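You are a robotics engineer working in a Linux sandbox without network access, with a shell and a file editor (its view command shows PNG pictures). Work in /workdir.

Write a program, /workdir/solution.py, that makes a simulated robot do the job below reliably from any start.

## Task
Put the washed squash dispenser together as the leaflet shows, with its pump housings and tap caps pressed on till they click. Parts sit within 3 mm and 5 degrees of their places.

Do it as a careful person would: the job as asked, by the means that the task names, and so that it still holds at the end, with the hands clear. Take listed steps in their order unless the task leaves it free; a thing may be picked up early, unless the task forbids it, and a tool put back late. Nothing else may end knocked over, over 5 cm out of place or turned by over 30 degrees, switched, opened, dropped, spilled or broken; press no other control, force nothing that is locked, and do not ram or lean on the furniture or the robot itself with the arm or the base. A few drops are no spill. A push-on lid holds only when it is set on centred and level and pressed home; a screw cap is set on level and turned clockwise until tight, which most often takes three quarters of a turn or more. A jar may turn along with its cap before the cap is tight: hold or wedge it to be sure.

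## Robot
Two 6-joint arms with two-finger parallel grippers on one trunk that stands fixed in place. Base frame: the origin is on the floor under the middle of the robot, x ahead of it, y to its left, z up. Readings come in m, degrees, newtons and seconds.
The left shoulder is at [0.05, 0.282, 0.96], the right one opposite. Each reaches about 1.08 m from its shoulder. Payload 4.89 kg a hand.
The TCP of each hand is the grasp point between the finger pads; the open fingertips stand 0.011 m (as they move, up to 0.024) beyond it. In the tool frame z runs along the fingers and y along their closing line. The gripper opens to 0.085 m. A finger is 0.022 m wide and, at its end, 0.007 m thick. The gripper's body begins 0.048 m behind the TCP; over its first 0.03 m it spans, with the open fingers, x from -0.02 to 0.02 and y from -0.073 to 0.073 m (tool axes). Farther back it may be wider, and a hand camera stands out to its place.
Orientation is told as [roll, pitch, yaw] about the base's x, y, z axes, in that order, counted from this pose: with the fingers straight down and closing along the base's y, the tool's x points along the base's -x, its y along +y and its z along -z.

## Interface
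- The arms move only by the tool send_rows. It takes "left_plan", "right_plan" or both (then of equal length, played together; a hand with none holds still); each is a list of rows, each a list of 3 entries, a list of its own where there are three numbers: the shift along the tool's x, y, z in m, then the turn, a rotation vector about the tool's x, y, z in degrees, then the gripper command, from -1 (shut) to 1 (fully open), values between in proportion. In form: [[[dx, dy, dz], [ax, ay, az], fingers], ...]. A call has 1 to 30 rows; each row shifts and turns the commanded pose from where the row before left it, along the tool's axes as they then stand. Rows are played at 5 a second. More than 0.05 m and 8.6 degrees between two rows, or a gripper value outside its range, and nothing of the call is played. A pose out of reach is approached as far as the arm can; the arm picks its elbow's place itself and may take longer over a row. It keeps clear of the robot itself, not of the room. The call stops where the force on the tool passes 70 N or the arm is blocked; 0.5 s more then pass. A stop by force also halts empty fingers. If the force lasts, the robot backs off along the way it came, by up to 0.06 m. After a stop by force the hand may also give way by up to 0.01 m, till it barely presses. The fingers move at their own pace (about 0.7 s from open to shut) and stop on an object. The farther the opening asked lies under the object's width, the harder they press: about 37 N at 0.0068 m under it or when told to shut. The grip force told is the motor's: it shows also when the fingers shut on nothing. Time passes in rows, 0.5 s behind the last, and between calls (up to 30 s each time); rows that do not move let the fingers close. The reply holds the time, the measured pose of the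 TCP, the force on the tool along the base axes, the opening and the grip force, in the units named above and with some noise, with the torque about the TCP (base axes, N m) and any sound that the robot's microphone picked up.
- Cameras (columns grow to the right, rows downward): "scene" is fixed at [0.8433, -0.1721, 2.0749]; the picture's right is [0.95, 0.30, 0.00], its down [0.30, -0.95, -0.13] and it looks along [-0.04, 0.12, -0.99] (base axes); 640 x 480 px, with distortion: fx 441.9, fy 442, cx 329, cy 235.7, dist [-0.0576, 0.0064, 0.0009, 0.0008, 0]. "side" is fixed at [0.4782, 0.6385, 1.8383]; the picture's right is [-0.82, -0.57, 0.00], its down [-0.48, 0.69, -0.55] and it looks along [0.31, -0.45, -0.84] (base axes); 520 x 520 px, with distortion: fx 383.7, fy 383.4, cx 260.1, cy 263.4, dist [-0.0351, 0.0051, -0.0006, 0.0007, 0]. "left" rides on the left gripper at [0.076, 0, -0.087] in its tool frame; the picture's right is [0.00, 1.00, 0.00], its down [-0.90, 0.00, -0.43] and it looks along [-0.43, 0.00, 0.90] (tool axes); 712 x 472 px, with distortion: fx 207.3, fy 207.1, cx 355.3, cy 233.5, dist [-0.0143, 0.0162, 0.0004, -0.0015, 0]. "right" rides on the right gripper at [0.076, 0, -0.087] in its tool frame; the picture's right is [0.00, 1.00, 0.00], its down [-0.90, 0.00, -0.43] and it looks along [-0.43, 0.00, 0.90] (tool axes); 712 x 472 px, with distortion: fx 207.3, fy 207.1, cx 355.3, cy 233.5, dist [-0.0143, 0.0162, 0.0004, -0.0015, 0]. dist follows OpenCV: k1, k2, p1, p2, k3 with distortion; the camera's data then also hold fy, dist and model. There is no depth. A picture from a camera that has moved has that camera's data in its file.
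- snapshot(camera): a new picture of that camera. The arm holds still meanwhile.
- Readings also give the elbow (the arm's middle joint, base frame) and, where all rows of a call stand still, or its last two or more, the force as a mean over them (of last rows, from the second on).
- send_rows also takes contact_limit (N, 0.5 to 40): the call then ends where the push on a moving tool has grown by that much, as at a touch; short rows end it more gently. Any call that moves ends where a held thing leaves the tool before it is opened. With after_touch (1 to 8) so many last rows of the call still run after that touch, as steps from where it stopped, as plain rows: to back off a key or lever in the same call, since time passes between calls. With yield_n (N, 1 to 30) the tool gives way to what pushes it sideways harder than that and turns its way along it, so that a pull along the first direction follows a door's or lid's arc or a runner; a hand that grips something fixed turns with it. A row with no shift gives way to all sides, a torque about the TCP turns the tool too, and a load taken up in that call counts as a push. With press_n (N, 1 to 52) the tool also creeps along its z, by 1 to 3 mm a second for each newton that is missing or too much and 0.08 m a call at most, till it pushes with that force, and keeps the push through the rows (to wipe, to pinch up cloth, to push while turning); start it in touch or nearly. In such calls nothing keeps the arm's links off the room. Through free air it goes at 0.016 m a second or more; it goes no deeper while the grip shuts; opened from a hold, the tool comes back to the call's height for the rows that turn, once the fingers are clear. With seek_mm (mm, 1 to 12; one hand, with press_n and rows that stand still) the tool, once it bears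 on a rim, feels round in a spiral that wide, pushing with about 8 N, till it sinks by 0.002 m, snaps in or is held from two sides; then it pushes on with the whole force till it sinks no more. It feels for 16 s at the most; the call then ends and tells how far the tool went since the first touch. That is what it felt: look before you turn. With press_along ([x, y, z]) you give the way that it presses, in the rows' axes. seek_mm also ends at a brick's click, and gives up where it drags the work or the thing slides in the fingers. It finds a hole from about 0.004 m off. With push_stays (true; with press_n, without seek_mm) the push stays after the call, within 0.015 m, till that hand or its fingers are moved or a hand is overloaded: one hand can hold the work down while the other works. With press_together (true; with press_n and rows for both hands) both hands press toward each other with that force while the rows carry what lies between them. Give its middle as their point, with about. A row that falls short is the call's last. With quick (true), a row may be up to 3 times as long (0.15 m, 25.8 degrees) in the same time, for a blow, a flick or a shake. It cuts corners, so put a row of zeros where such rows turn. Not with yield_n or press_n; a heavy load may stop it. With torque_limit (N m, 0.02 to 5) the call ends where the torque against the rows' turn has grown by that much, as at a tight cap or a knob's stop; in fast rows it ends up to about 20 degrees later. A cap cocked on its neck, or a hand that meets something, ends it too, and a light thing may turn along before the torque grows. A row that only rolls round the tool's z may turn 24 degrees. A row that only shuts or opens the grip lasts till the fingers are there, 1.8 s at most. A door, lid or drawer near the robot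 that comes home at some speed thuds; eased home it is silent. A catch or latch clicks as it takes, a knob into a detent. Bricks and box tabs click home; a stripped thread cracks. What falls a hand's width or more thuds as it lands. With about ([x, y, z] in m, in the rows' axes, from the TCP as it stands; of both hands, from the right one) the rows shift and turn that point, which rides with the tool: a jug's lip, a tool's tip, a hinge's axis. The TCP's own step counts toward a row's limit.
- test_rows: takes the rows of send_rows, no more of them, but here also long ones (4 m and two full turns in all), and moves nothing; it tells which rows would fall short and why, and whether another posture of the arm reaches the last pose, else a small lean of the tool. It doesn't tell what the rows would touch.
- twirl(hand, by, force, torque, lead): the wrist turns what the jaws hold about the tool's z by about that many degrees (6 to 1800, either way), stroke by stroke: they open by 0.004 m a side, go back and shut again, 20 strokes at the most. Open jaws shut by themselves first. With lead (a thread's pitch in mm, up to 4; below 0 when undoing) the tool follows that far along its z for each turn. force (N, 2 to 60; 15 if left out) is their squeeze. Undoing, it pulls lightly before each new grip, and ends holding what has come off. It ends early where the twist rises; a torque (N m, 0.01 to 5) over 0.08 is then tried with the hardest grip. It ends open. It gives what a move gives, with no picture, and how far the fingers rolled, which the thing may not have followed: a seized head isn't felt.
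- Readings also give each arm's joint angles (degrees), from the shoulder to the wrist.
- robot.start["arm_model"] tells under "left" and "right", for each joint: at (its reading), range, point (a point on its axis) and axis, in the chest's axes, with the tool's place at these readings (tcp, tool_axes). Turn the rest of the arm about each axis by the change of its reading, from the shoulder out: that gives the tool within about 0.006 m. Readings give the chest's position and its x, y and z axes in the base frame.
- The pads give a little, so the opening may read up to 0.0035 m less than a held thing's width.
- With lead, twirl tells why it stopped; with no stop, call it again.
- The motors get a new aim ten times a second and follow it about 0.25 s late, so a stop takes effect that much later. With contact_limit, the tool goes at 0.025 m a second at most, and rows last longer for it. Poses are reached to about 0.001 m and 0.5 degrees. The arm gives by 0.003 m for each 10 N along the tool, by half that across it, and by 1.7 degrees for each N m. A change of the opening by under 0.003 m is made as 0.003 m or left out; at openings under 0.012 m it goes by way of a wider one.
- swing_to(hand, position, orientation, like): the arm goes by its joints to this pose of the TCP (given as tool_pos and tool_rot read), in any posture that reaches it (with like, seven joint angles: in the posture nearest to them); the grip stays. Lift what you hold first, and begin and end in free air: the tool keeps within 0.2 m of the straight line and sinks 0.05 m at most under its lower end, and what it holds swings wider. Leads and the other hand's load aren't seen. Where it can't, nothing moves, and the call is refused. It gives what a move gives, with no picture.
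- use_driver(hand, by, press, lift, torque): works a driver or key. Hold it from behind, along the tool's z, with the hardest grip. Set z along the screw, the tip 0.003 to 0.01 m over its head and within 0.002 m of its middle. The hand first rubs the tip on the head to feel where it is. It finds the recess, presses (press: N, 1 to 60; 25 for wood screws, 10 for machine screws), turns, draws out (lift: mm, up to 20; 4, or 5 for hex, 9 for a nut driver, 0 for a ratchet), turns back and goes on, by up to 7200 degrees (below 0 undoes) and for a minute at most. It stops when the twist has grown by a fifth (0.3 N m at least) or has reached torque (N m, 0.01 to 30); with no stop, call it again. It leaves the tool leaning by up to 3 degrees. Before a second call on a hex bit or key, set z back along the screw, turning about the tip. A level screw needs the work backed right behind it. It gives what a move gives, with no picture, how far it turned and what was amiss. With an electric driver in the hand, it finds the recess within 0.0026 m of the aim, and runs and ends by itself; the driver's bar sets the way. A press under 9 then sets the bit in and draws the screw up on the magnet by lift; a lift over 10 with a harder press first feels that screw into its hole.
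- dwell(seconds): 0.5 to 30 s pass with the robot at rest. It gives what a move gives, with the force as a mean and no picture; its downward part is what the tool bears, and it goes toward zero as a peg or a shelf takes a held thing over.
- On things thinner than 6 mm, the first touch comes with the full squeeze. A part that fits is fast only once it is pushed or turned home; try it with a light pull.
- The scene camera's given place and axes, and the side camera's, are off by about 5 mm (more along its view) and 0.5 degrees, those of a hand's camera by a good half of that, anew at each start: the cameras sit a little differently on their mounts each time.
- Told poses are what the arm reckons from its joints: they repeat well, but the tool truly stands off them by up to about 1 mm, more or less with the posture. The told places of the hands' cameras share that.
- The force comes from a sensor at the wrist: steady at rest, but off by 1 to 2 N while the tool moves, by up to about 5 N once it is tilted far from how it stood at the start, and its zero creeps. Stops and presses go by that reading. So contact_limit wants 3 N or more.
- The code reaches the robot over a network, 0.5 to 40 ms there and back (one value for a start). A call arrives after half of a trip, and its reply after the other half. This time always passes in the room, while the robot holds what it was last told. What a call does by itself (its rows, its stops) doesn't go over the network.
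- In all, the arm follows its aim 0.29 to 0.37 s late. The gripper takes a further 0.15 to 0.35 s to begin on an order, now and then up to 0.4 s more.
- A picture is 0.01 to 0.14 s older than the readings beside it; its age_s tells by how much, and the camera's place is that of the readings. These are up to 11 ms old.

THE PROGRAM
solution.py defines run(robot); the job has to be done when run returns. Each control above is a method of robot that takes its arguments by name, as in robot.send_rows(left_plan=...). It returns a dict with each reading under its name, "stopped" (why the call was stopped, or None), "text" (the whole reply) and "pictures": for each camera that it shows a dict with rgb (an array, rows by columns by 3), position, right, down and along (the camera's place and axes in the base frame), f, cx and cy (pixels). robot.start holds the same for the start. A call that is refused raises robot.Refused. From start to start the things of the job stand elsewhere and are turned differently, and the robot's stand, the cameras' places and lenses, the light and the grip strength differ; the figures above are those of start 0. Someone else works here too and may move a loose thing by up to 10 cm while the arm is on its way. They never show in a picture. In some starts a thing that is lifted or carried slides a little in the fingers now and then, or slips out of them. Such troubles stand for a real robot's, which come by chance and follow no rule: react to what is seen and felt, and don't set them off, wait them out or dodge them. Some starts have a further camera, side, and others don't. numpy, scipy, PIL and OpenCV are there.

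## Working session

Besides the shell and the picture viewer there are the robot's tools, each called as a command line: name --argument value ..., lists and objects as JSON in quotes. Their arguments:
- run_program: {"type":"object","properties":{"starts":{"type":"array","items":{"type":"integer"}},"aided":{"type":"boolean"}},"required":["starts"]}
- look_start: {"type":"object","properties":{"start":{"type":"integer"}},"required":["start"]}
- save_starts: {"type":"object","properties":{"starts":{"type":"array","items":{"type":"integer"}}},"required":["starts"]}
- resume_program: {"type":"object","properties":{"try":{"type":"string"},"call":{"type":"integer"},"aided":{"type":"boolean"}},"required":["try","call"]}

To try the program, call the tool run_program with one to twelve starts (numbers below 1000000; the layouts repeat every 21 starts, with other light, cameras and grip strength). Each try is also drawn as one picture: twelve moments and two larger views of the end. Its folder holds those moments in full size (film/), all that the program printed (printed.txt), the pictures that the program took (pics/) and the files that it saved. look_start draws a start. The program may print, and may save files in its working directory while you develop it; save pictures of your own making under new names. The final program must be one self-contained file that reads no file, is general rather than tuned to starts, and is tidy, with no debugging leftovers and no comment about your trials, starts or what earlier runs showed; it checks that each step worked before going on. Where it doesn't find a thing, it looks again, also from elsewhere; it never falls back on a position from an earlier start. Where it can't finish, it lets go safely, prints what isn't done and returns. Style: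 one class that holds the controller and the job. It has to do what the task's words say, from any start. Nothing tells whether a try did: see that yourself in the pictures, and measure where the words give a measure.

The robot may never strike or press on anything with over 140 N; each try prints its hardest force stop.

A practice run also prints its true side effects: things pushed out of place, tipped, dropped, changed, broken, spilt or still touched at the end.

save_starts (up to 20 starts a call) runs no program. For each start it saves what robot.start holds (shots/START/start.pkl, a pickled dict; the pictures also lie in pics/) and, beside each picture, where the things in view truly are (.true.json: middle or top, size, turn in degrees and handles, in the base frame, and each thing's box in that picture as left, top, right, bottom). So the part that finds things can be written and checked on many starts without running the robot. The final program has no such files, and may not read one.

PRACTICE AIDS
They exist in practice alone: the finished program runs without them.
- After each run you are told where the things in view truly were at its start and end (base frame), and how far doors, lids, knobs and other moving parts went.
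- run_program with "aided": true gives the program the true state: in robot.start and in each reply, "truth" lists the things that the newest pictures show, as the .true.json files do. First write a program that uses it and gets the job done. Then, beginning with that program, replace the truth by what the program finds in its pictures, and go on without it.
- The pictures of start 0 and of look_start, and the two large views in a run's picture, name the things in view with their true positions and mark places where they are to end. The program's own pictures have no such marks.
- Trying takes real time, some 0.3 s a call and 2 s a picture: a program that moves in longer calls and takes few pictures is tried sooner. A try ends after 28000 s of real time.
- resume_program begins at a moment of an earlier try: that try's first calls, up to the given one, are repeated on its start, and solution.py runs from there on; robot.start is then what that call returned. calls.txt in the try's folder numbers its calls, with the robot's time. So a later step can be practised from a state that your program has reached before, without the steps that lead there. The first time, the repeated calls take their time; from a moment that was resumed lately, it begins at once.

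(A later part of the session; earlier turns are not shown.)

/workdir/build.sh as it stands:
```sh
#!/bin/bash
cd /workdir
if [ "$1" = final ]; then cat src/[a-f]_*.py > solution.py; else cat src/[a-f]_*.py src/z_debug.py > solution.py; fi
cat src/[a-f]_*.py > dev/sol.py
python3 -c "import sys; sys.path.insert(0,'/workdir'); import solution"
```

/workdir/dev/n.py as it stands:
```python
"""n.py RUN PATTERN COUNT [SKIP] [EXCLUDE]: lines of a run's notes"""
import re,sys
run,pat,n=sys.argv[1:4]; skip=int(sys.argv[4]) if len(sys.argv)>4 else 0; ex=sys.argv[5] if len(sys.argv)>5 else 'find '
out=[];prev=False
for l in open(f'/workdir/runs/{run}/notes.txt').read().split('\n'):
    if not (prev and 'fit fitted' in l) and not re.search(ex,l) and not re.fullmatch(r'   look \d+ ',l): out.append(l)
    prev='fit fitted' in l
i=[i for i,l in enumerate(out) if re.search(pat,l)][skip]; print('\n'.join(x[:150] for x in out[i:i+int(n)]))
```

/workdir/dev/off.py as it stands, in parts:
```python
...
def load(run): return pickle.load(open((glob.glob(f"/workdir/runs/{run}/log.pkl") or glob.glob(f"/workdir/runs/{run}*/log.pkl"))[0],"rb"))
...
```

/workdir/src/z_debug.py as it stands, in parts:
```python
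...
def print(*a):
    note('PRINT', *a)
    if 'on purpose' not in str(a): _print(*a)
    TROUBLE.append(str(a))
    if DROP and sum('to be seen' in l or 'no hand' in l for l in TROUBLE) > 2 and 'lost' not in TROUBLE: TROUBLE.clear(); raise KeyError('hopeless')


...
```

```bash
cd /workdir && cat src/c_parts.py && cat src/e_finder.py | sed -n 1,140p
```

```text
# ---------------------------------------------------------------- the parts
# The base's frame lies on the table between the hubs with x to the back; a bowl's lies in its hole.

ROUND = 0
LEANS = {40: 0.0, 32: 0.2, 48: 0.3, 24: 0.6, 55: 0.8, 14: 1.2, -15: 1.4, -24: 1.0, -32: 1.0, -40: 1.2}


def pinches(rest, point, heading, width, extra=0.0, room=16):
    """The grasps, in the part's frame, for a pinch at this point of a part that rests like this.
    extra: what they cost beyond their lean. room: how much wider than the part the fingers come."""
    point, width = np.array(point) * MM, width * MM
    return [Record(width=width, opening=min(OPEN, width + room * MM), cost=cost + extra, pivot=inverse(rest) @ upright(point, heading),
                   tool=inverse(rest) @ pinch(point, heading, lean, width)) for lean, cost in LEANS.items()]


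def askew_cost(grasp, degrees):
    """The wider a part is, the less readily it turns between the fingers; and they need room to come askew."""
    return np.inf if degrees * MM > 1.15 * (grasp.opening - grasp.width) else degrees / 12 * (0.5 + (grasp.width / 0.02) ** 2)


def stance(rest, grips, period, askew=(0,)):
    """A way in which a part rests. grips: point, heading and width of each pinch. period: the turn after which
    it looks the same. askew: by how much the fingers may be turned on it, as it turns between them."""
    grasps = [grasp for grip in grips for grasp in pinches(rest, *grip)]
    yaws = list(product(range(0, 360, period or 10), askew))
    return Record(rest=rest, grasps=grasps, turns=np.array([inverse(rest) @ upright(yaw=yaw + more) @ rest for yaw, more in yaws]),
                  turn_costs=np.array([[askew_cost(grasp, abs(more)) for _, more in yaws] for grasp in grasps]))


def resting(sort, axes):
    """The pose of a part that is turned like this, with its middle over the origin and its lowest point level with it."""
    return frame(-axes @ sort.middle - ((sort.skin - sort.middle) @ axes[2]).min() * UP, axes)


def tipped(sort, tilt):
    """The stance of a round part that is tipped so far: it is pinched across its axis or, on its side, also end to end."""
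    rest, length = resting(sort, turn("y", tilt)), 2 * sort.middle[2] / MM
    holds = [((0, point[1], z), 0, width, abs(4 * z / length - 2)) for (point, _, width), z in product(sort.grips, sort.holds)]
    if abs(tilt - 90) < 10:
        holds.append(((0, 0, length / 2), 90, length, 2))
    grips = []
    for point, heading, *more in holds:
        x, y, z = apply(rest, np.array(point) * MM) / MM
        grips += [((x, y, max(1.8, z - 6)), heading + back, *more) for back in (0, 180)]
    if tilt == 180:
        return stance(rest, grips, ROUND)
    return stance(rest, grips, 180 if sort.reversible and tilt == 90 else 360, (0, -18, 18) if 35 < tilt < 145 else (0, -18, 18, -36, 36))


def stance_at(sort, pose):
    """The stance of a part at this pose, and the pose turned about the part's axis to agree with it."""
    if sort.period:
        return sort.standing, pose
    middle, axis = apply(pose, sort.middle), pose[:3, 2] * (-1 if sort.reversible and pose[2, 2] < 0 else 1)
    tilt = np.degrees(np.arccos(np.clip(axis[2], -1, 1)))
    axes = turn("yz", [tilt, np.degrees(np.arctan2(axis[1], axis[0]))])
    shape = sort.standing if tilt < 15 else tipped(sort, 180 if tilt > 165 else 90 if abs(tilt - 90) < 4 else tilt)
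    return shape, frame(middle - axes @ sort.middle, axes)


def middle_of(part):
    return apply(part.pose, part.kind.middle)


def levelled(part):
    """The pose of the base, or of a part that is seated on it, at its true height."""
    return shifted(part.pose, (TABLE + (part.seat.place[2, 3] if part.seat else 0) - part.pose[2, 3]) * UP)


def stands(part):
    """Whether a part stands level on the table."""
    return not part.seat and tilt_of(part.pose) < 1 and part.pose[2, 3] < TABLE + part.kind.foot + 0.003


def kind(name, solids, edges=None, period=ROUND, grips=(), parent="base", seats=(), rim=0, askew=(0,), **more):
    """A sort of part and how it is fitted; lengths are given in mm.

    period, grips, askew: its stance when it stands. foot: its height over the table then.
    outline: its edges from any side. tilts: how far it may be tipped after a fall. holds: the heights on it
    at which it is then pinched. reversible: its ends are alike. halfway: the tilt and height at which it is
    let go where one grasp can't stand it up.
    seats: its places in the parent's frame. rim: how far over the seat it first meets it when off centre.
    play: its room to the sides there. above: how high over the seat it arrives. aside: how far it is held
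    aside to see the seat. guide: the parent's edges that show the seat. force: the hardest push that it gets.
    slant: the sideways share of that push. probe: the push that tells a tight fit from the rim.
    clicks: it is home when it snaps. shoulders: the gap and height at which two fingertips can push it down.
    sink: how far they push it beyond the place where it is let go. plain: its outline shows wherever it is held.
    rings: the middles and radii of two pale rings by which it is found, where its colours don't tell it."""
    more = {"play": 0.5, "above": 35, "aside": 30, "guide": None, "force": 6, "slant": 0.0, "probe": 3, "clicks": False,
            "shoulders": None, "sink": 0, "foot": 0, "held_edges": edges, "seated_edges": edges, "outline": edges,
            "tilts": (0,), "holds": (), "reversible": False, "halfway": (90, 3), "heavy": False, "plain": False, "rings": (), **more}
    more.update({key: more[key] * MM for key in ("play", "above", "aside", "sink", "foot")})
    points, standing = np.vstack([skin(solid) for solid in solids]), stance(frame(), grips, period, askew)
    middle = np.r_[solids[0].centre[:2], points[:, 2].max() / 2]
    return Record(name=name, solids=solids, edges=edges, period=period, parent=parent, standing=standing, grasps=standing.grasps,
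                  seats=[frame(np.array(seat) * MM) for seat in seats], rim=rim * MM, turns=standing.turns[::len(askew)],
                  skin=points, size=np.hypot(*points[:, :2].T).max(), grips=grips,
                  middle=middle, bulk=np.linalg.norm(points - middle, axis=1).max(), **more)


def on_hubs(z):
    return [(0, y, z) for y in HUBS]


BASE = kind("base", [box("", 76, 130, 0, 135, (-21, 0)), box("", 113, 130, 0, 12, (-58, 0)), box("", 32, 109, 0, 19, (-132, 0), wall=3)]
            + [box("", 65, 4.5, 135, 142, (-20, y)) for y in (125, 0, -125)]
            + [rod("", 22, 135, 165, (0, y)) for y in HUBS], base_edges, 360, rings=[(hub, [21.8]) for hub in on_hubs(163)])
RACK = kind("rack", [box("blue", 20, 50, 0, 3)] + [rod("", 10, 0, 20, (0, y)) for y in (25, -25)], period=180)
PAN = kind("drip pan", [box("dark", 28, 105, 0, 22)], pan_edges, 180,
           [((0, y, 11), 0, 3) for y in (103.5, -103.5)], seats=[(-132, 0, 12)], rim=7, play=0.9, force=5,
           outline=pan_hollow_edges, tilts=(0, 10, 20))
GRID = kind("drip grid", [box("pale", 23.5, 100.5, 0, 17), box("", 11, 7, 17, 31)], grid_edges, 180,
            [((0, 0, 20), 0, 14)], seats=[(-132, 0, 16)], rim=18, play=0.9, above=45, plain=True,
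            outline=grid_top_edges, tilts=(0, 20))
SEAL = kind("bowl seal", [rod("red", 29, 0, 10, wall=6)], seal_edges,
            grips=[((0, y, 5), 0, 6) for y in (25.5, -25.5)], seats=on_hubs(160), rim=5,
            seated_edges=seated_seal_edges, force=7, probe=7, shoulders=(47, 10), sink=25,
            tilts=(0, 20, 40, 60, 80), holds=(5,), reversible=True)
BUSH = kind("pump bush", [rod("pale", 6, 0, 14)], bush_edges, grips=[((0, 0, 4), 0, 12)],
            seats=on_hubs(165), rim=15, held_edges=shaded_bush_edges, seated_edges=seated_bush_edges, force=30, probe=12,
            outline=drums((6, 0, 14, "white"), mouths=[(3.2, 0), (3.2, 14)]), tilts=(0, 45, 90), holds=(10, 12), reversible=True)
IMPELLER = kind("impeller", [rod("dark", 18, 0, 12)], impeller_edges, grips=[((0, 0, 3), 0, 36)],
                seats=on_hubs(165), rim=14, force=35, probe=17, shoulders=(18, 7),
                outline=drums((17.9, 0, 7, "any"), mouths=[(6.3, 0), (6.3, 12)]),
                tilts=(0, 25, 50, 75, 105, 130, 155, 180), holds=(4,), halfway=(50, 11))
HOUSING = kind("pump housing", [rod("blue", 25.7, 0, 28), rod("", 10.3, 28, 41)], housing_edges,
               grips=[((0, 0, 8), 0, 51.5)], seats=on_hubs(160), rim=5, above=40, force=55, probe=20,
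               clicks=True, shoulders=(25, 28), tilts=(0, 25, 55, 90, 115, 140, 180), holds=(16,),
               outline=drums((25.3, 0.3, 27.3, "blue"), (10.2, 27.3, 41, "blue"), mouths=[(6.3, 40)]))
TUBE = kind("spray tube", [rod("pale", 6, 0, 64)], tube_edges, grips=[((0, 0, 25), 0, 12)], parent="pump housing",
            seats=[(0, 0, 26.5)], rim=14, play=0.4, guide=housing_edges, foot=5, force=30, probe=12,
            outline=drums((6, 0, 64, "white"), mouths=[(3.8, 0), (3.8, 64)]), tilts=(0, 30, 60, 78, 90), holds=(36, 47, 58), reversible=True)
BOWL = kind("dispenser bowl", [box("", 70, 57, 0, 135, BOWL_MIDDLE), rod("", 12.4, 0, 44, TAP), box("", 14, 7, 0, 18, (-104, 0))],
            bowl_edges, 360,
            [((-21, y, 115), heading, 3) for y in (55.5, -55.5) for heading in (0, 180)]
            + [((x, 0, 115), heading, 3) for x in (47.5, -89.5) for heading in (90, -90)],
            seats=on_hubs(135), rim=10, play=0.8, above=146, heavy=True, plain=True,
            rings=[((0, 0, 9.7), (35, 29.6)), ((*TAP, 44), (12.3, 7.5))])
PISTON = kind("tap piston", [rod("red", 7, 0, 22), rod("pale", 6, 22, 45)], piston_edges, grips=[((0, 0, 36), 0, 12)],
              parent="dispenser bowl", seats=[(*TAP, 12)], rim=32, above=50, guide=tap_edges,
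              outline=drums((6.8, 0, 22, "red"), (6, 22, 45, "white")), tilts=(0, 55, 75, 90, 110, 130, 180), holds=(35.5,))
CAP = kind("tap cap", [rod("dark", 17, 0, 24.5), rod("red", 10, 24.5, 31)], cap_edges, grips=[((0, 0, 5), 0, 34)],
           parent="dispenser bowl", seats=[(*TAP, 38)], rim=6, guide=filled_tap_edges, force=50, slant=0.8, clicks=True,
           outline=drums((16.8, 0, 24, "dark"), (9.7, 24, 30, "red")), tilts=(0, 25, 55, 90, 130, 180), holds=(16,))
LID = kind("bowl lid", [box("dark", 72, 59, 0, 10), box("", 30, 7, 10, 29)], lid_edges, 180,
           [((0, 0, 15), 90, 60), ((0, 0, 15), 0, 14), *(((x, 0, 15), 0, 14, 1.5, 60) for x in (-15, 0, 15))],
           parent="dispenser bowl", seats=[(*BOWL_MIDDLE, 127.3)], askew=(0, -20, 20, -38, 38),
           rim=7.7, play=0.7, aside=90, guide=capped_bowl_edges, force=10, plain=True, tilts=(0, 15))

LEAFLET_ORDER = (PAN, GRID, SEAL, SEAL, BUSH, BUSH, IMPELLER, IMPELLER, HOUSING, HOUSING, TUBE, TUBE,
                 BOWL, BOWL, PISTON, PISTON, CAP, CAP, LID, LID)
SEARCH_ORDER = (BOWL, LID, PAN, GRID, HOUSING, TUBE, RACK, SEAL, CAP, IMPELLER, PISTON, BUSH)

# What the arms keep out of: in the base's frame the leaflet, the table, the wall, its shelf and the pins ...
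LEAFLET = kind("leaflet", [box("", 200, 320, 0, 110, (380, 440)), box("", 170, 320, 0, 320, (410, 440))])
ROOM = ([box("", 450, 700, -300, 0, (120, 0)), box("", 1500, 100, -700, 2000, (0, -950)), box("", 400, 200, -700, 480, (-975, -785))]
        + [rod("", 3, 165, 180, (0, y)) for y in HUBS] + LEAFLET.solids)
# ... and in the robot's frame its trunk and the arm that rests.
TRUNK = box("", 160, 160, 0, 1700)
RESTING_ARM = {hand: box("", 330, 140, 950, 1500, (180, -350 * SIDE[hand])) for hand in SIDE}


def camera_mount(picture):
    """Where a hand's camera truly sits, from how it sees the open fingers."""
    def fitted(shift, reaches):
        return fit(gripper_edges, views, frame(shift), [3, 3, 3, 0.3, 0.3, 0.3], reaches)

    views, shifts = [make_view(picture, CAMERA_MOUNT)], np.array(list(product((-5, 0, 5), (-3, 3), (-10, -5, 0, 6)))) * MM
    best = max((fitted(shift, (20, 14, 8, 4, 2, 1.5)) for shift in shifts), key=lambda found: found.score)
    return inverse(fitted(best.pose[:3, 3], (4, 2, 1.5)).pose) @ CAMERA_MOUNT


# ---------------------------------------------------------------- finding parts on the table

COLOURS = ("red", "blue", "dark", "pale")


def plane(area, cell, z=0.0, border=0):
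    """A grid of points at the height z over an area and so many cells beyond it."""
    counts = [int(half / cell) + border for half in area.half]
    x, y = np.meshgrid(*(cell * np.arange(-count, count + 1) for count in counts), indexing="ij")
    return apply(area.pose, np.stack([x, y, np.full_like(x, z)], -1).reshape(-1, 3)).reshape(*x.shape, 3)


def tell_colours(view, table):
    """Note for each pixel how far it is red, blue, dark or pale beside the wood of the table."""
    levels = np.log(cv2.GaussianBlur(view.rgb.astype(np.float32), (0, 0), 0.6) + 12)
    pixels = project(view, plane(table, 0.01))
    wood = sample(levels, pixels)[sample(view.free, pixels, cv2.INTER_NEAREST) > 0]
    wood = wood if len(wood) > 20 else levels.reshape(-1, 3)
    warmth = wood[:, 0] - wood[:, 2]
    r, g, b = np.moveaxis(levels - np.median(wood[warmth >= np.median(warmth)], 0), -1, 0)
    red = np.clip((r - g - 0.1) / 0.35, 0, 1)
    blue = np.clip((b - r - 0.55) / 0.4, 0, 1)
    grey = np.clip((b - r - 0.1) / 0.17, 0, 1) * (1 - blue)
    dim, black = (np.clip((-(r + g + b) / 3 - start) / 0.35, 0, 1) for start in (0.15, 0.5))
    dark = np.maximum(dim * grey, black * (1 - red) * (1 - blue))
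    view.colours = np.stack([red, blue, dark, grey * (1 - black)], -1).astype(np.float32)


def colours_at(views, points):
    """For a grid of points: how far the views agree on each colour, and how far one of them rules it out."""
    total, weights, absent = 0, 1e-6, 0
    for view in views:
        pixels = project(view, points)
        seen, colours = sample(view.free, pixels, cv2.INTER_NEAREST)[..., None], sample(view.colours, pixels)
        weight = seen / ((points - view.pose[:3, 3]) ** 2).sum(-1, keepdims=True)
        total, weights = total + weight * colours, weights + weight
        absent = np.maximum(absent, seen * (1 - colours))
    return Record(present=np.float32(total / weights), absent=np.float32(np.where(weights > 1e-3, absent, 0.6)))


def candidates(sort, views, area, count, rest):
    """Likely poses in the area, with their scores: there each of the part's solids is filled with
    its colour, and that colour ends round it. rest: how the part lies on the table."""
    corners = apply(rest, sort.skin)
    size = np.hypot(corners[:, 0], corners[:, 1]).max()
    cell = 0.002 if size < 0.04 else 0.004
    period = 360 if lies(rest) else sort.period
    yaws = np.arange(0, max(period, 1), np.degrees(2.5 * cell / size))
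    heights = corners[:, 2].min() + np.ptp(corners[:, 2]) * np.array([0.07, 0.54, 0.9])
    border = int(size / cell) + 6
    layers = [colours_at(views, plane(area, cell, z, border)) for z in heights]
    near = np.stack([plane(Record(pose=np.eye(4), half=(0, 0)), cell, z, border) for z in heights])

    def share(images, masks):
        return sum(cv2.filter2D(image, -1, mask / masks.sum())[border:-border, border:-border]
                   for image, mask in zip(images, masks) if mask.any())

    def match(solid, points):
        colour, depth = COLOURS.index(solid.colour), distance(solid, points) / cell
        inside = np.clip(0.5 - depth, 0, 1)
        round_it = (np.abs(depth - 2.8) < 1.3) * (inside.max((1, 2), keepdims=True) > 0.5)
        hiding = {other.colour for other in sort.solids if other.colour and other.centre[2] >= solid.centre[2]}
        shown = {name: share([layer.present[..., COLOURS.index(name)] for layer in layers], inside) for name in hiding}
        in_sight = np.maximum(1 + shown[solid.colour] - sum(shown.values()), 0.25)
        return shown[solid.colour] / in_sight * share([layer.absent[..., colour] for layer in layers], 1.0 * round_it) ** 2

    places = plane(area, cell)
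    for sector in np.array_split(yaws, max(1, period // 60)):
        scores = [np.min([match(solid, apply(inverse(upright(yaw=yaw) @ rest), near))
                          for solid in sort.solids if solid.colour], 0) for yaw in sector]
        best, which = np.max(scores, 0), np.argmax(scores, 0)
        for _ in range(count):
            at = np.unravel_index(best.argmax(), best.shape)
            yield Record(score=best[at], pose=upright(places[at], yaw_of(area.pose) + sector[which[at]]) @ rest)
            best[np.linalg.norm(places - places[at], axis=-1) < max(size, 0.015)] = -1


def ring_votes(views, points, cell, radii):
    """For a grid of points: how well the views show round each a pale disc with this radius, or ring with these two."""
    spokes = plane(Record(pose=frame(), half=(radii[0], radii[0])), cell, border=2)[..., :2]
    lengths = np.linalg.norm(spokes, axis=-1, keepdims=True) + 1e-9
    bands = [np.exp(-((lengths - radius) / cell) ** 2) for radius in radii]
    template = spokes / lengths * sum(sign * band / band.sum() for sign, band in zip((-1, 1), bands))
    votes, weights = 0, 0.4 / min(view.pose[2, 3] - TABLE for view in views) ** 2
    for view in views:
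        pixels = project(view, points)
        weight = cv2.erode(sample(view.free, pixels, cv2.INTER_NEAREST), None) / ((points - view.pose[:3, 3]) ** 2).sum(-1)
        slopes = np.array(np.gradient(sample(channel(view, "white"), pixels)))
        votes, weights = votes + weight * slopes / np.sqrt((slopes**2).sum(0) + 9), weights + weight
    return np.float32(sum(cv2.filter2D(votes[axis] / weights, -1, template[..., axis]) for axis in (0, 1))) / len(radii)


def ring_candidates(sort, views, area, count, cell=0.002, border=70):
    """Likely poses in the area, with their scores, of a part that shows two pale rings."""
    (first, first_radii), (second, second_radii) = ([np.array(sizes) * MM for sizes in ring] for ring in sort.rings)
    firsts = ring_votes(views, plane(area, cell, first[2]), cell, first_radii)
    seconds = ring_votes(views, plane(area, cell, second[2], border), cell, second_radii)
    places, circle = plane(area, cell), turn("z", np.arange(360)[:, None]) @ (second - first) / cell
    for _ in range(count):
        at = np.unravel_index(firsts.argmax(), firsts.shape)
        votes = sample(seconds, (np.add(at, border) + circle[:, :2])[:, ::-1])
        pose = upright(places[at], yaw_of(area.pose) + votes.argmax()) @ frame([*-first[:2], 0])
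        yield Record(score=2 * firsts[at] * votes.max(), pose=pose)
        firsts[np.linalg.norm(places - places[at], axis=-1) < 0.06] = -1


def likeliest_base(view):
    """The best pose of the base anywhere before the robot, by its hubs and the dark apron on their near side."""
    area = Record(pose=frame([0.85, 0, TABLE]), half=(0.45, 0.9))
    tell_colours(view, area)
    finds = list(ring_candidates(BASE, [view], area, 6))
    for found in finds:
        apron = plane(Record(pose=found.pose @ frame([-0.145, 0, 0.012]), half=(0.02, 0.12)), 0.01)
        faces_robot = found.pose[:2, 0] @ found.pose[:2, 3] > 0
        found.score *= faces_robot * colours_at([view], apron).present[..., COLOURS.index("dark")].mean()
    return max(finds, key=lambda found: found.score)


def fit_resting(sort, views, guess, slack, **options):
    """Fit a part that rests squarely on the table. slack: how far it may be from the guess (mm, degrees)."""
    yaw = slack if sort.period else np.degrees(slack * MM / sort.bulk) if lies(guess) else 0.01
    return fit(sort.outline if lies(guess) else sort.edges, views, guess, [slack, slack, 0.5, 0.01, 0.01, yaw],
               pivot=inverse(guess) @ frame(apply(guess, sort.middle)), **options)


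def fit_stray(sort, views, guess):
    """Fit a part that may rest in any way."""
    tilt = np.degrees(4 * MM / sort.bulk) + 4
```

```bash
cd /workdir && sed -n 140,300p src/e_finder.py; cat src/d_cameras.py
```

```text
    tilt = np.degrees(4 * MM / sort.bulk) + 4
    found = fit(sort.outline, views, guess, [4, 4, 4, tilt, tilt, 4 if sort.period else 0.01], (4, 3, 2, 2, 1.5), frame(sort.middle))
    found.pose = shifted(found.pose, max(0, TABLE - apply(found.pose, sort.skin)[:, 2].min()) * UP)
    return found


def find(sort, views, area, count=1, fallen_too=False):
    """The best poses of a sort of part on the table, by its colours and its outline together."""
    searches = [ring_candidates(sort, views, area, count + 2) if sort.rings else candidates(sort, views, area, count + 2, frame(sort.foot * UP))]
    if fallen_too and 90 in sort.tilts and not sort.period:
        searches.append(candidates(sort, views, area, count + 2, resting(sort, turn("y", 90))))
    found = [each for search in searches for each in sorted(search, key=lambda each: -each.score)[:count + 8]]
    for each in found if sort.edges else ():
        outline = fit_resting(sort, views, each.pose, 4)
        each.pose, each.score = outline.pose, each.score * outline.score
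    return best_of(sort, found)[:count]


def best_of(sort, found):
    """The finds, the best first, without those that overlap a better one."""
    chosen = []
    for each in sorted(found, key=lambda each: -each.score):
        if not any(overlap(sort, each.pose, other.pose) for other in chosen):
            chosen.append(each)
    return chosen


def overlap(sort, first, second):
    body = sort.solids[0]
    axis = np.linspace(body.centre * [1, 1, 0], body.centre * [1, 1, 0] + sort.skin[:, 2].max() * UP, 7)
    gaps = apply(first, axis)[:, None, :2] - apply(second, axis)[:, :2]
    return np.linalg.norm(gaps, axis=-1).min() < 1.9 * (body.half[:2].min() + body.radius)


# ---------------------------------------------------------------- finding a part that has fallen


def heights(things, points):
    """How high over the table the things reach at each of these points."""
    tops = np.zeros(points.shape[:-1])
    for thing in things:
        local = apply(inverse(thing.pose), points)
        for solid in thing.kind.solids if not lies(thing.pose) else ():
            local[..., 2] = solid.centre[2]
            tops = np.maximum(tops, (distance(solid, local) < 0) * (thing.pose[2, 3] + solid.centre[2] + solid.half[2] - TABLE))
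    return tops


def in_sight(view, base, points):
    """Whether the view shows these points, past the gripper and the base."""
    rays = np.linspace(points, view.pose[:3, 3], 16)
    clear = distance(BASE.solids[0], apply(inverse(base.pose), rays)).min(0) > -0.004
    return clear & (sample(view.free, project(view, points), cv2.INTER_NEAREST) > 0)


def slopes(view, colour, blur):
    """For each pixel the way in which a channel falls, at about full length wherever there is an edge."""
    if (colour, blur) not in view.channels:
        fall = -np.stack(np.gradient(cv2.GaussianBlur(channel(view, colour), (0, 0), blur))[::-1], -1)
        view.channels[colour, blur] = fall * view.free[..., None] / np.hypot(np.linalg.norm(fall, axis=-1, keepdims=True), 2.5 / blur)
    return view.channels[colour, blur]


def edge_votes(sort, view, pose, shifts, blur):
    """How well the view shows the outline of a part at the pose when that is shifted by each of these."""
    votes = []
    for points, _, normal, colour in outline_in(view, sort.outline, pose):
        fall = sample(slopes(view, colour, blur), project(view, apply(pose, points[::2]) + shifts[:, None]))
        outward = (fall * normal[::2]).sum(-1)
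        votes.append(2 * outward**2 - (fall**2).sum(-1) if colour == "any" else outward)
    return np.hstack(votes).mean(1)


def attitudes(sort, step):
    """The ways in which a part may be turned after a fall, so many degrees apart about the vertical."""
    for tilt in sort.tilts:
        for side in range(0, 360, 90) if sort.period and tilt else (0,):
            period = sort.period or (1 if tilt in (0, 180) else 180 if tilt == 90 and sort.reversible else 360)
            for yaw in np.arange(0, period, step):
                yield turn("zyz", [side, tilt, yaw])


def stray_candidates(sort, views, things, area, cell):
    """For each way in which a part may be turned, its likeliest pose in a small area, let down on what is there."""
    border = int(sort.bulk / cell) + 2
    ground, places = heights(things, plane(area, cell, border=border)), plane(area, cell)
    middles = (places + (ground[border:-border, border:-border, None] + sort.middle[2]) * UP).reshape(-1, 3)
    centre = middles.mean(0)
    sights = [(view, in_sight(view, things[0], middles), np.linalg.norm(view.pose[:3, 3] - centre)) for view in views]
    sights = sorted(sights, key=lambda sight: -sight[1].mean() / sight[2])[:5]
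    for axes in attitudes(sort, np.degrees(2.2 * cell / sort.bulk)):
        rest = resting(sort, axes)
        points = apply(rest, sort.skin)
        cells = np.round(points[:, :2] / cell).astype(int) + border
        lift = np.max([ground[i:i + len(places), j:j + len(places)] - z for (i, j), z in zip(cells, points[:, 2])], 0)
        pose, shifts = frame(centre, area.pose[:3, :3]) @ rest, (places + lift[..., None] * UP).reshape(-1, 3) - centre
        votes = sum(seen * edge_votes(sort, view, pose, shifts, round(0.6 * cell * view.focal[0] / far + 0.3, 1)) for view, seen, far in sights)
        votes = votes / (sum(seen for _, seen, _ in sights) + 1)
        yield Record(score=votes.max(), pose=shifted(pose, shifts[votes.argmax()]))


def vanes_agree(views, pose):
    """Whether close views of an impeller at this pose show eight vanes on its upper face, or none on the lower one."""
    angles, verdicts = np.linspace(0, 2 * np.pi, 96, endpoint=False), []
    for view in views:
        eye = apply(inverse(pose), view.pose[:3, 3])
        rings = [np.c_[radius * np.cos(angles), radius * np.sin(angles), np.full(96, 11.5 * (eye[2] > 0))] for radius in (10.5, 12.5, 14.5)]
        pixels = project(view, apply(pose, np.array(rings) * MM))
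        if np.linalg.norm(eye) < min(0.33, abs(eye[2]) / 0.8) and sample(view.free, pixels, cv2.INTER_NEAREST).all():
            waves = np.abs(np.fft.rfft(np.log(sample(channel(view, "light"), pixels, cv2.INTER_CUBIC).mean(0) + 5))) / 48
            eightfold, other = np.hypot(waves[8], waves[16]), waves[[5, 6, 10, 11, 12, 13, 14, 19, 20]].mean()
            verdicts.append(eightfold > max(0.012, 1.8 * other) if eye[2] > 0 else eightfold + other < 0.024)
    return 2 * sum(verdicts) >= len(verdicts)


def rated(sort, views, found):
    """A fit with its score lowered where the edges are faint or point the wrong way, or an impeller's face disagrees."""
    votes = np.mean([edge_votes(sort, view, found.pose, np.zeros((1, 3)), 0.7) for view in views] or [0])
    return Record(pose=found.pose, score=found.score * votes * (sort is not IMPELLER or vanes_agree(views, found.pose)))


def nudged(sort, pose):
    """Poses round this one, from which a fit may find other edges."""
    moves = [frame(np.eye(3)[axis] * size * MM) for axis in range(3) for size in (-13, -6, 6, 13)]
    moves += [frame(rotation=turn(axis, size)) for axis in "xy" for size in (-12, 12)]
    return pose @ frame(sort.middle) @ moves @ frame(-sort.middle)


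def find_stray(sort, views, things, guess, tiles=0):
    """The best poses of a part that rests in any way on the table or on the things, of which the base is the first.
    It is sought at the guess and so many tiles round it."""
    def fitted(pose):
        showing = [view for view in views if in_sight(view, things[0], apply(pose, [sort.middle]))]
        return rated(sort, showing, fit_stray(sort, showing, pose))

    half, cell, found = 0.035 + sort.bulk / 4, np.clip(sort.bulk / 7, 0.002, 0.01 if tiles else 0.004), []
    for shift in product(range(-tiles, tiles + 1), repeat=2) if views else ():
        middle = apply(guess, sort.middle) + things[0].pose[:3, :2] @ shift * 2 * half
        area = Record(pose=frame([*middle[:2], TABLE], things[0].pose[:3, :3]), half=(half, half))
        found += sorted(stray_candidates(sort, views, things, area, cell), key=lambda each: -each.score)[:12 if tiles else 30]
    fits = best_of(sort, [fitted(pose) for pose in [guess] + [each.pose for each in sorted(found, key=lambda each: -each.score)[:50]]])
    for _ in range(2):
        fits = best_of(sort, fits + [fitted(pose) for each in fits[:2] for pose in nudged(sort, each.pose)])
    return fits


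def squared(sort, views, found):
    """The find made to rest squarely on the table where the views bear that out about as well."""
    pose = stance_at(sort, found.pose)[1]
    tilt = 0 if sort.period else 90 * round(tilt_of(pose) / 90)
    place = [*apply(pose, sort.middle)[:2], TABLE + np.clip(pose[2, 3] - TABLE, 0, sort.foot * (tilt == 0))]
    square = upright(place, np.degrees(np.arctan2(-pose[0, 1], pose[1, 1]))) @ resting(sort, turn("y", tilt))
    near = np.abs(apply(square, sort.skin) - apply(pose, sort.skin))[:, 2].max() < 0.0035
    square = rated(sort, views, fit_resting(sort, views, square, 3))
    return Record(pose=square.pose, score=max(square.score, found.score)) if near or square.score > 0.9 * found.score else found


# ---------------------------------------------------------------- cameras

# Each channel is a mix of red, green and blue in which a part stands out from what lies round it.
CHANNELS = {"dark": (-0.5, -0.5, 0), "light": (0.33, 0.33, 0.33), "any": (0.33, 0.33, 0.33),
            "white": (0, 0, 1), "red": (1, -1.3, 0), "blue": (-0.55, 0, 1), "steel": (-1.1, 0, 1.6)}


def make_view(picture, pose):
    rgb = np.asarray(picture["rgb"])
    return Record(rgb=rgb, pose=pose, focal=np.array([picture["f"], picture.get("fy", picture["f"])]),
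                  centre=np.array([picture["cx"], picture["cy"]]), dist=np.array(picture.get("dist", [0.0] * 5)),
                  free=np.ones(rgb.shape[:2], np.uint8), channels={})


def project(view, points):
    local = (points - view.pose[:3, 3]) @ view.pose[:3, :3]
    depth = np.maximum(local[..., 2], 1e-3)
    x, y = local[..., 0] / depth, local[..., 1] / depth
    r2 = np.minimum(x * x + y * y, 5.0)
    k1, k2, p1, p2, k3 = view.dist
    gain = 1 + r2 * (k1 + r2 * (k2 + r2 * k3))
    bent = np.stack([x * gain + 2 * p1 * x * y + p2 * (r2 + 2 * x * x),
                     y * gain + p1 * (r2 + 2 * y * y) + 2 * p2 * x * y], -1)
    return np.clip(bent * view.focal + view.centre, -5000, 5000)


def sample(image, pixels, mode=cv2.INTER_LINEAR):
    grid = pixels.astype(np.float32).reshape(-1, pixels.shape[-2], 2)
    values = cv2.remap(image, grid, None, mode, borderMode=cv2.BORDER_CONSTANT, borderValue=0)
    return values.reshape(pixels.shape[:-1] + image.shape[2:])


def cover(view, points, margin=3):
    """Mark the convex hull of these points as hiding what lies behind it."""
    hull = cv2.convexHull(project(view, points).astype(np.int32))
    cv2.fillConvexPoly(view.free, hull, 0)
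    cv2.polylines(view.free, [hull], True, 0, 2 * margin + 1)


def hide(things, views):
    for thing, view in product(things, views):
        for solid in thing.kind.solids:
            cover(view, apply(thing.pose, skin(solid, 1)), 1)


def without(things, views):
    """Copies of the views in which these things are hidden."""
    views = [Record(**{**vars(view), "free": view.free.copy(), "channels": {}}) for view in views]
    hide(things, views)
    return views


def channel(view, name):
    if name not in view.channels:
        mix = view.rgb.astype(np.float32) @ np.array(CHANNELS[name], np.float32)
        view.channels[name] = cv2.GaussianBlur(mix, (0, 0), 0.6)
    return view.channels[name]


def outline_in(view, edges, pose):
    """Each edge of a part at this pose: its points, their pixels, the outward normals there and its channel."""
    for points, tangents, outs, colour in edges(apply(inverse(pose), view.pose[:3, 3]) / MM):
        if len(points):
            pixels, ahead, outside = (project(view, apply(pose, (points + 0.1 * step) * MM)) for step in (0, tangents, outs))
            normal = (ahead - pixels)[:, ::-1] * [-1, 1]
            normal *= np.where((normal * (outside - pixels)).sum(1) < 0, -1, 1)[:, None]
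            yield points * MM, pixels, normal / (np.linalg.norm(normal, axis=1, keepdims=True) + 1e-12), colour


def match_edges(view, edges, pose, reach):
    """For each visible outline point the nearest strong edge along its normal in the picture."""
    steps = np.arange(-reach - 1, reach + 1.01, 0.25)
    found = []
    for points, pixels, normal, colour in outline_in(view, edges, pose):
        seen = sample(view.free, pixels, cv2.INTER_NEAREST) > 0
        if not seen.any():
            continue
        points, pixels, normal = points[seen], pixels[seen], normal[seen]
        along = normal[:, ::-1] * [-1, 1]
        line = pixels[:, None] + steps[:, None] * normal[:, None]
        profile = sum(sample(channel(view, colour), line + k * along[:, None], cv2.INTER_CUBIC) for k in (-1, 0, 1)) / 3
        drop = profile[:, :-4] - profile[:, 4:]
        if colour == "any":
            drop = np.abs(drop)
        before, here, after = drop[:, :-2], drop[:, 1:-1], drop[:, 2:]
        merit = here * ((here >= before) & (here > after)) * np.exp(-0.5 * (steps[3:-3] / reach) ** 2)
        best = np.arange(len(merit)), merit.argmax(1)
        offset = steps[3:-3][best[1]] + 0.125 * (before - after)[best] / np.minimum((before - 2 * here + after)[best], -1e-6)
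        strength = np.where(merit[best] > 0, here[best], 0)
        found.append(np.c_[points, pixels + np.clip(offset, -reach - 1, reach + 1)[:, None] * normal, normal, strength])
    return np.vstack(found) if found else np.zeros((0, 8))


def fit(edges, views, guess, spread, reaches=(5, 3, 2, 1.5), pivot=frame()):
    """Move a part from the guess till its outline lies on the edges in the views.

    spread: how far the guess may be off along (mm) and about (degrees) the axes of the pivot, a frame
    on the part. reaches: how far edges are sought in each round (pixels)."""
    def moved(x):
        return guess @ pivot @ frame(x[:3] * MM, spin(x[3:])) @ inverse(pivot)

    def misses(x):
        pose = moved(x)
        return np.concatenate([((project(view, apply(pose, m[:, :3])) - m[:, 3:5]) * m[:, 5:7]).sum(1)
                               for view, m in zip(views, matches)])

    x, stiffness = np.zeros(6), 1 / np.maximum(spread, 1e-3) ** 2
    for reach in reaches:
        matches = [match_edges(view, edges, moved(x), reach) for view in views]
        if sum(map(len, matches)) < 8:
            return Record(pose=guess, score=0.0, count=0)
        strength = np.concatenate([m[:, 7] for m in matches])
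        trust = np.clip((strength - 2) / 10, 0, 1)
        miss = misses(x)
        slope = np.stack([(misses(x + 1e-3 * step) - miss) / 1e-3 for step in np.eye(6)], 1)
        change = np.zeros(6)
        for width in np.geomspace(reach, max(0.35, reach / 6), 6):
            weight = trust / (1 + ((miss + slope @ change) / width) ** 2) / max(1.0, reach / 2) ** 2
            normal = slope.T @ (slope * weight[:, None]) + np.diag(stiffness)
            change = -np.linalg.solve(normal, slope.T @ (weight * miss) + stiffness * x)
        x = x + change
    good = (np.abs(misses(x)) < 0.8) & (strength > 4)
    return Record(pose=moved(x), score=good.mean(), count=int(good.sum()))
```

```bash
cd /workdir; cat dev/resume.py; cat /tmp/one.py; python3 dev/n.py 040_start90 "lid" 40 | cut -c1-220 | tail -30
```

```text
"""resume.py RUN LOOK [codefile]: builds solution.py that starts with the state logged at that look; prints the call to resume at."""
import sys,pickle,base64,subprocess,glob,os
run,i=sys.argv[1],int(sys.argv[2])
d=[p for p in glob.glob(f'/workdir/runs/{run}*') if os.path.basename(p)==run] or glob.glob(f'/workdir/runs/{run}*')
log=pickle.load(open(d[0]+'/log.pkl','rb')); k=log[i]
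state=dict(mounts={**k.get('mounts',{}),**{e['hand']:e['mount'] for e in log}},hand=k['hand'],base=k['base'],parts=k['parts'],load=k['load'],call=k['call']-1)
subprocess.run('/workdir/build.sh',check=True)
code=open(sys.argv[3]).read() if len(sys.argv)>3 else ''
open('/workdir/solution.py','a').write(f"\nimport base64\nSTATE = pickle.loads(base64.b64decode({base64.b64encode(pickle.dumps(state))!r}))\n"+code)
print(os.path.basename(d[0]),'call',k['call']-1,k['tag'],k['load'] and k['load'][0])
def experiment(job):
    way = way_for_load(job)
    try:
        job.fit_in(way)
        if job.settle(way.part): return
    except RuntimeError as e:
        print('mishap', e); job.recover(); job.survey()
    job.install(way.part.kind)
   route 28 rows 1.5s
   grip 60.0 39.5N
   fit fitted 1.00/49 d [-0. -0.1 0. ] [-0. 0.1 0.1]
   fit fitted 0.84/41 d [ 0. -0. 0.1] [ 0.1 -0. -0. ]
   fit fitted 0.94/46 d [ 0. -0. 0.] [-0.1 -0. -0. ]
   fit line_up 0.84/93 d [ 0.8 -1.8 0.3] [ 0. 0. -0.1]
   lower #987 touch [-0.4  0.2  0.7] F [ 0.  -0.1  1.1]
   look 215  |0.93 [0. 0.1 0.3] [ 0.1 -0. -0.5] |0.94 [0. 0.1 0.4] [ 0. -0.1 -0.5] |0.38 [-2.3 3.2 12.4] [ 0.1 -0.3 -0.3] |0.60 [-6.5 0.1 -0.1] [ 0.6 
   placed bowl lid True 
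== #994 t=1749 bowl lid right cost 4.2 lean 32 w60 from [ 971.5 -390.7  776.9] roll -1 to [ 879.8  -68.  1039.3] roll -83  0.1s
   fit look_before 0.63/59 d [ 0.1 -3.8 -0.8] [ 0. -0. -0.1]
== #997 t=1758 bowl lid right cost 3.7 lean 32 w60 from [ 975.3 -391.   776.2] roll -1 to [ 879.8  -68.  1039.3] roll -83  0.1s
   route 32 rows 3.7s
   grip 60.0 39.5N
   fit fitted 0.91/74 d [ 0. -0.1 0.2] [ 0.1 -0.1 0.1]
   fit fitted 0.57/46 d [0. 0.2 0.1] [ 0. -0.1 0. ]
   fit fitted 0.11/9 d [0. 0. 0.] [ 0.1 -0.1 0.1]
   fit line_up 0.76/111 d [ 1.1 -0.3 -0.3] [ 0. -0. -0.5]
   lower #1015 touch [0.3 0.2 5.2] F [0.5 0.1 0.6]
   press feel_in True 1 steps [0.3 0.2 5. ] F [0.5 0.7 2.9]
   press press_home False 4 steps [0.4 0.9 2.5] F [ 1.5  1.1 12.1]
   fit fitted 0.55/46 d [0. 0.7 0.4] [ 2.4 0.1 -0. ]
   lower #1024 touch [-0.1 -0.5  4.1] F [0.5 0.5 1.8]
   press press_home False 4 steps [-0.6 -0.2  2.6] F [ 2.1  0.2 11.3]
   fit fitted 0.38/32 d [-0.1 -1.9 0. ] [ 1. 0.2 -0.2]
   lower #1033 touch [-0.4  0.1  2.7] F [-0.6  0.3  1.8]
   press press_home False 3 steps [-0.8  0.4  2.3] F [ 1.1  3.1 12. ]
   look 223  |0.86 [0.4 2. 3.8] [ 3.6 0. -1.2] |0.69 [0.9 0.4 6.1] [-0.1 0.1 -0.9] |0.16 [ 1.3 -0.1 18.6] [-0. 0.4 0.5] |0.47 [-1.7 0. 3.9] [ 0.8 -2.8
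   placed bowl lid True 
```

```bash
cd /workdir && python3 dev/resume.py 040_start90 219 /tmp/one.py; python3 - <<'E'
import pickle,glob
d=glob.glob('/workdir/runs/040_start90*')[0]
log=pickle.load(open(d+'/log.pkl','rb'))
for i in range(216,len(log)): print(i,log[i]['tag'],log[i]['call'],log[i]['load'] and log[i]['load'][0])
E
cat src/z_debug.py | sed -n 1,260p | grep -n "def \|STATE" 
```

```text
040_start90 call 1007 assemble/install/install/fit_in/line_up bowl lid
216 install/install/approach/approach/look_before 997 None
217 run/assemble/install/install/take 1002 bowl lid
218 assemble/install/install/fit_in/line_up 1006 bowl lid
219 assemble/install/install/fit_in/line_up 1008 bowl lid
220 install/install/fit_in/feel_in/feel_in 1022 bowl lid
221 install/install/fit_in/feel_in/feel_in 1030 bowl lid
222 install/install/settle/sits/sits 1041 None
223 install/install/settle/sits/sits 1043 None
10:def note(*a):
14:def print(*a):
21:def show(pose):
25:def find(sort, views, area, count=1, *a, **k):
31:def fit(edges, views, guess, *a, **k):
43:    def __init__(self, robot):
46:    def snapshot(self, **k):
51:    def send_rows(self, **k):
61:    def look(self, camera=None):
77:    def tell(self, sort, pose):
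86:    def plan(self, sort):
95:    def off(self, goal):
98:    def grip(self, gap):
102:    def lower(self, depth, *a, **k):
109:    def low_route(self, start, end):
115:    def play(self, poses, **options):
134:    def install(self, sort):
148:    def approach(self, sort):
153:    def close_look(self, part, pose):
162:    def catch(self, way):
167:    def strays(self, part, views, tiles=0):
173:    def feel_in(self, goal, *a):
180:    def press(self, free, force, done, *a):
187:    def look_at_seat(self, part):
194:    def measure_load(self, view, *a):
200:STATE = None
203:def restored(robot):
206:    job.robot.calls = STATE['call']
207:    job.mounts, job.hand, job.clicked, job.surveys = STATE['mounts'], STATE['hand'], False, 1
211:    job.base, job.load = Record(kind=BASE, pose=STATE['base'], seat=None), None
212:    job.parts = [Record(kind=kinds[name], pose=pose, seat=None) for name, pose, seated in STATE['parts']]
214:        for part, (_, _, seated) in zip(job.parts, STATE['parts']):
217:    if STATE['load']:
218:        name, held = STATE['load']
226:def way_for_load(job):
234:def experiment(job):
242:def run(robot):
245:    job = restored(robot) if STATE else Debug(Spy(robot))
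248:        experiment(job) if STATE else job.run()
```

resume_program --try "040_start90" --call 1007

```text
start 90: the program ran to its end; ended at 1806 s after 17 calls; force stops 0; side effects: none; picture: runs/041_start90/film.png
truly, at the start (base frame, m): drip pan middle [0.658, 0.014, 0.751], turned -93.0 degrees; drip grid middle [0.644, 0.251, 0.755], turned -81.0 degrees; bowl seal middle [0.688, 0.499, 0.745], turned 7.0 degrees; pump bush middle [0.595, 0.094, 0.747], turned 178.0 degrees; impeller middle [0.821, -0.262, 0.746], turned -170.0 degrees; spray tube middle [0.677, -0.419, 0.777], turned -98.0 degrees; dispenser bowl middle [0.859, 0.276, 0.808], turned 169.0 degrees; tap piston middle [0.746, -0.356, 0.762], turned -65.0 degrees; bowl lid middle [0.907, 0.478, 0.755], turned 111.0 degrees; bowl seal middle [1.043, 0.28, 0.745], turned 145.0 degrees; pump bush middle [0.63, -0.12, 0.747], turned -35.0 degrees; impeller middle [0.675, -0.287, 0.746], turned 155.0 degrees; spray tube middle [0.67, -0.468, 0.777], turned -98.0 degrees; dispenser bowl middle [0.981, -0.217, 0.808], turned -93.0 degrees; tap piston middle [0.628, -0.246, 0.762], turned -165.0 degrees; bowl lid middle [0.976, -0.391, 0.755], turned 174.0 degrees
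truly, at the end (base frame, m): drip pan middle [0.768, 0.0, 0.763], turned -90.0 degrees; drip grid middle [0.768, -0.001, 0.771], turned 90.0 degrees; bowl seal middle [0.901, -0.063, 0.88], turned -76.0 degrees; pump bush middle [0.9, 0.063, 0.912], turned 173.0 degrees; impeller middle [0.9, -0.063, 0.911], turned -164.0 degrees; spray tube middle [0.9, -0.063, 0.958], turned -68.0 degrees; dispenser bowl middle [0.857, 0.063, 0.942], turned -90.0 degrees; tap piston middle [0.774, 0.064, 0.909], turned -32.0 degrees; bowl lid middle [0.881, 0.063, 1.018], turned 90.0 degrees; bowl seal middle [0.901, 0.063, 0.88], turned 132.0 degrees; pump bush middle [0.9, -0.063, 0.912], turned -25.0 degrees; impeller middle [0.9, 0.063, 0.911], turned 176.0 degrees; spray tube middle [0.9, 0.063, 0.958], turned 68.0 degrees; dispenser bowl middle [0.856, -0.063, 0.942], turned -90.0 degrees; tap piston middle [0.773, -0.063, 0.909], turned -159.0 degrees; bowl lid middle [0.88, -0.063, 1.018], turned -90.0 degrees
lid 24s
```

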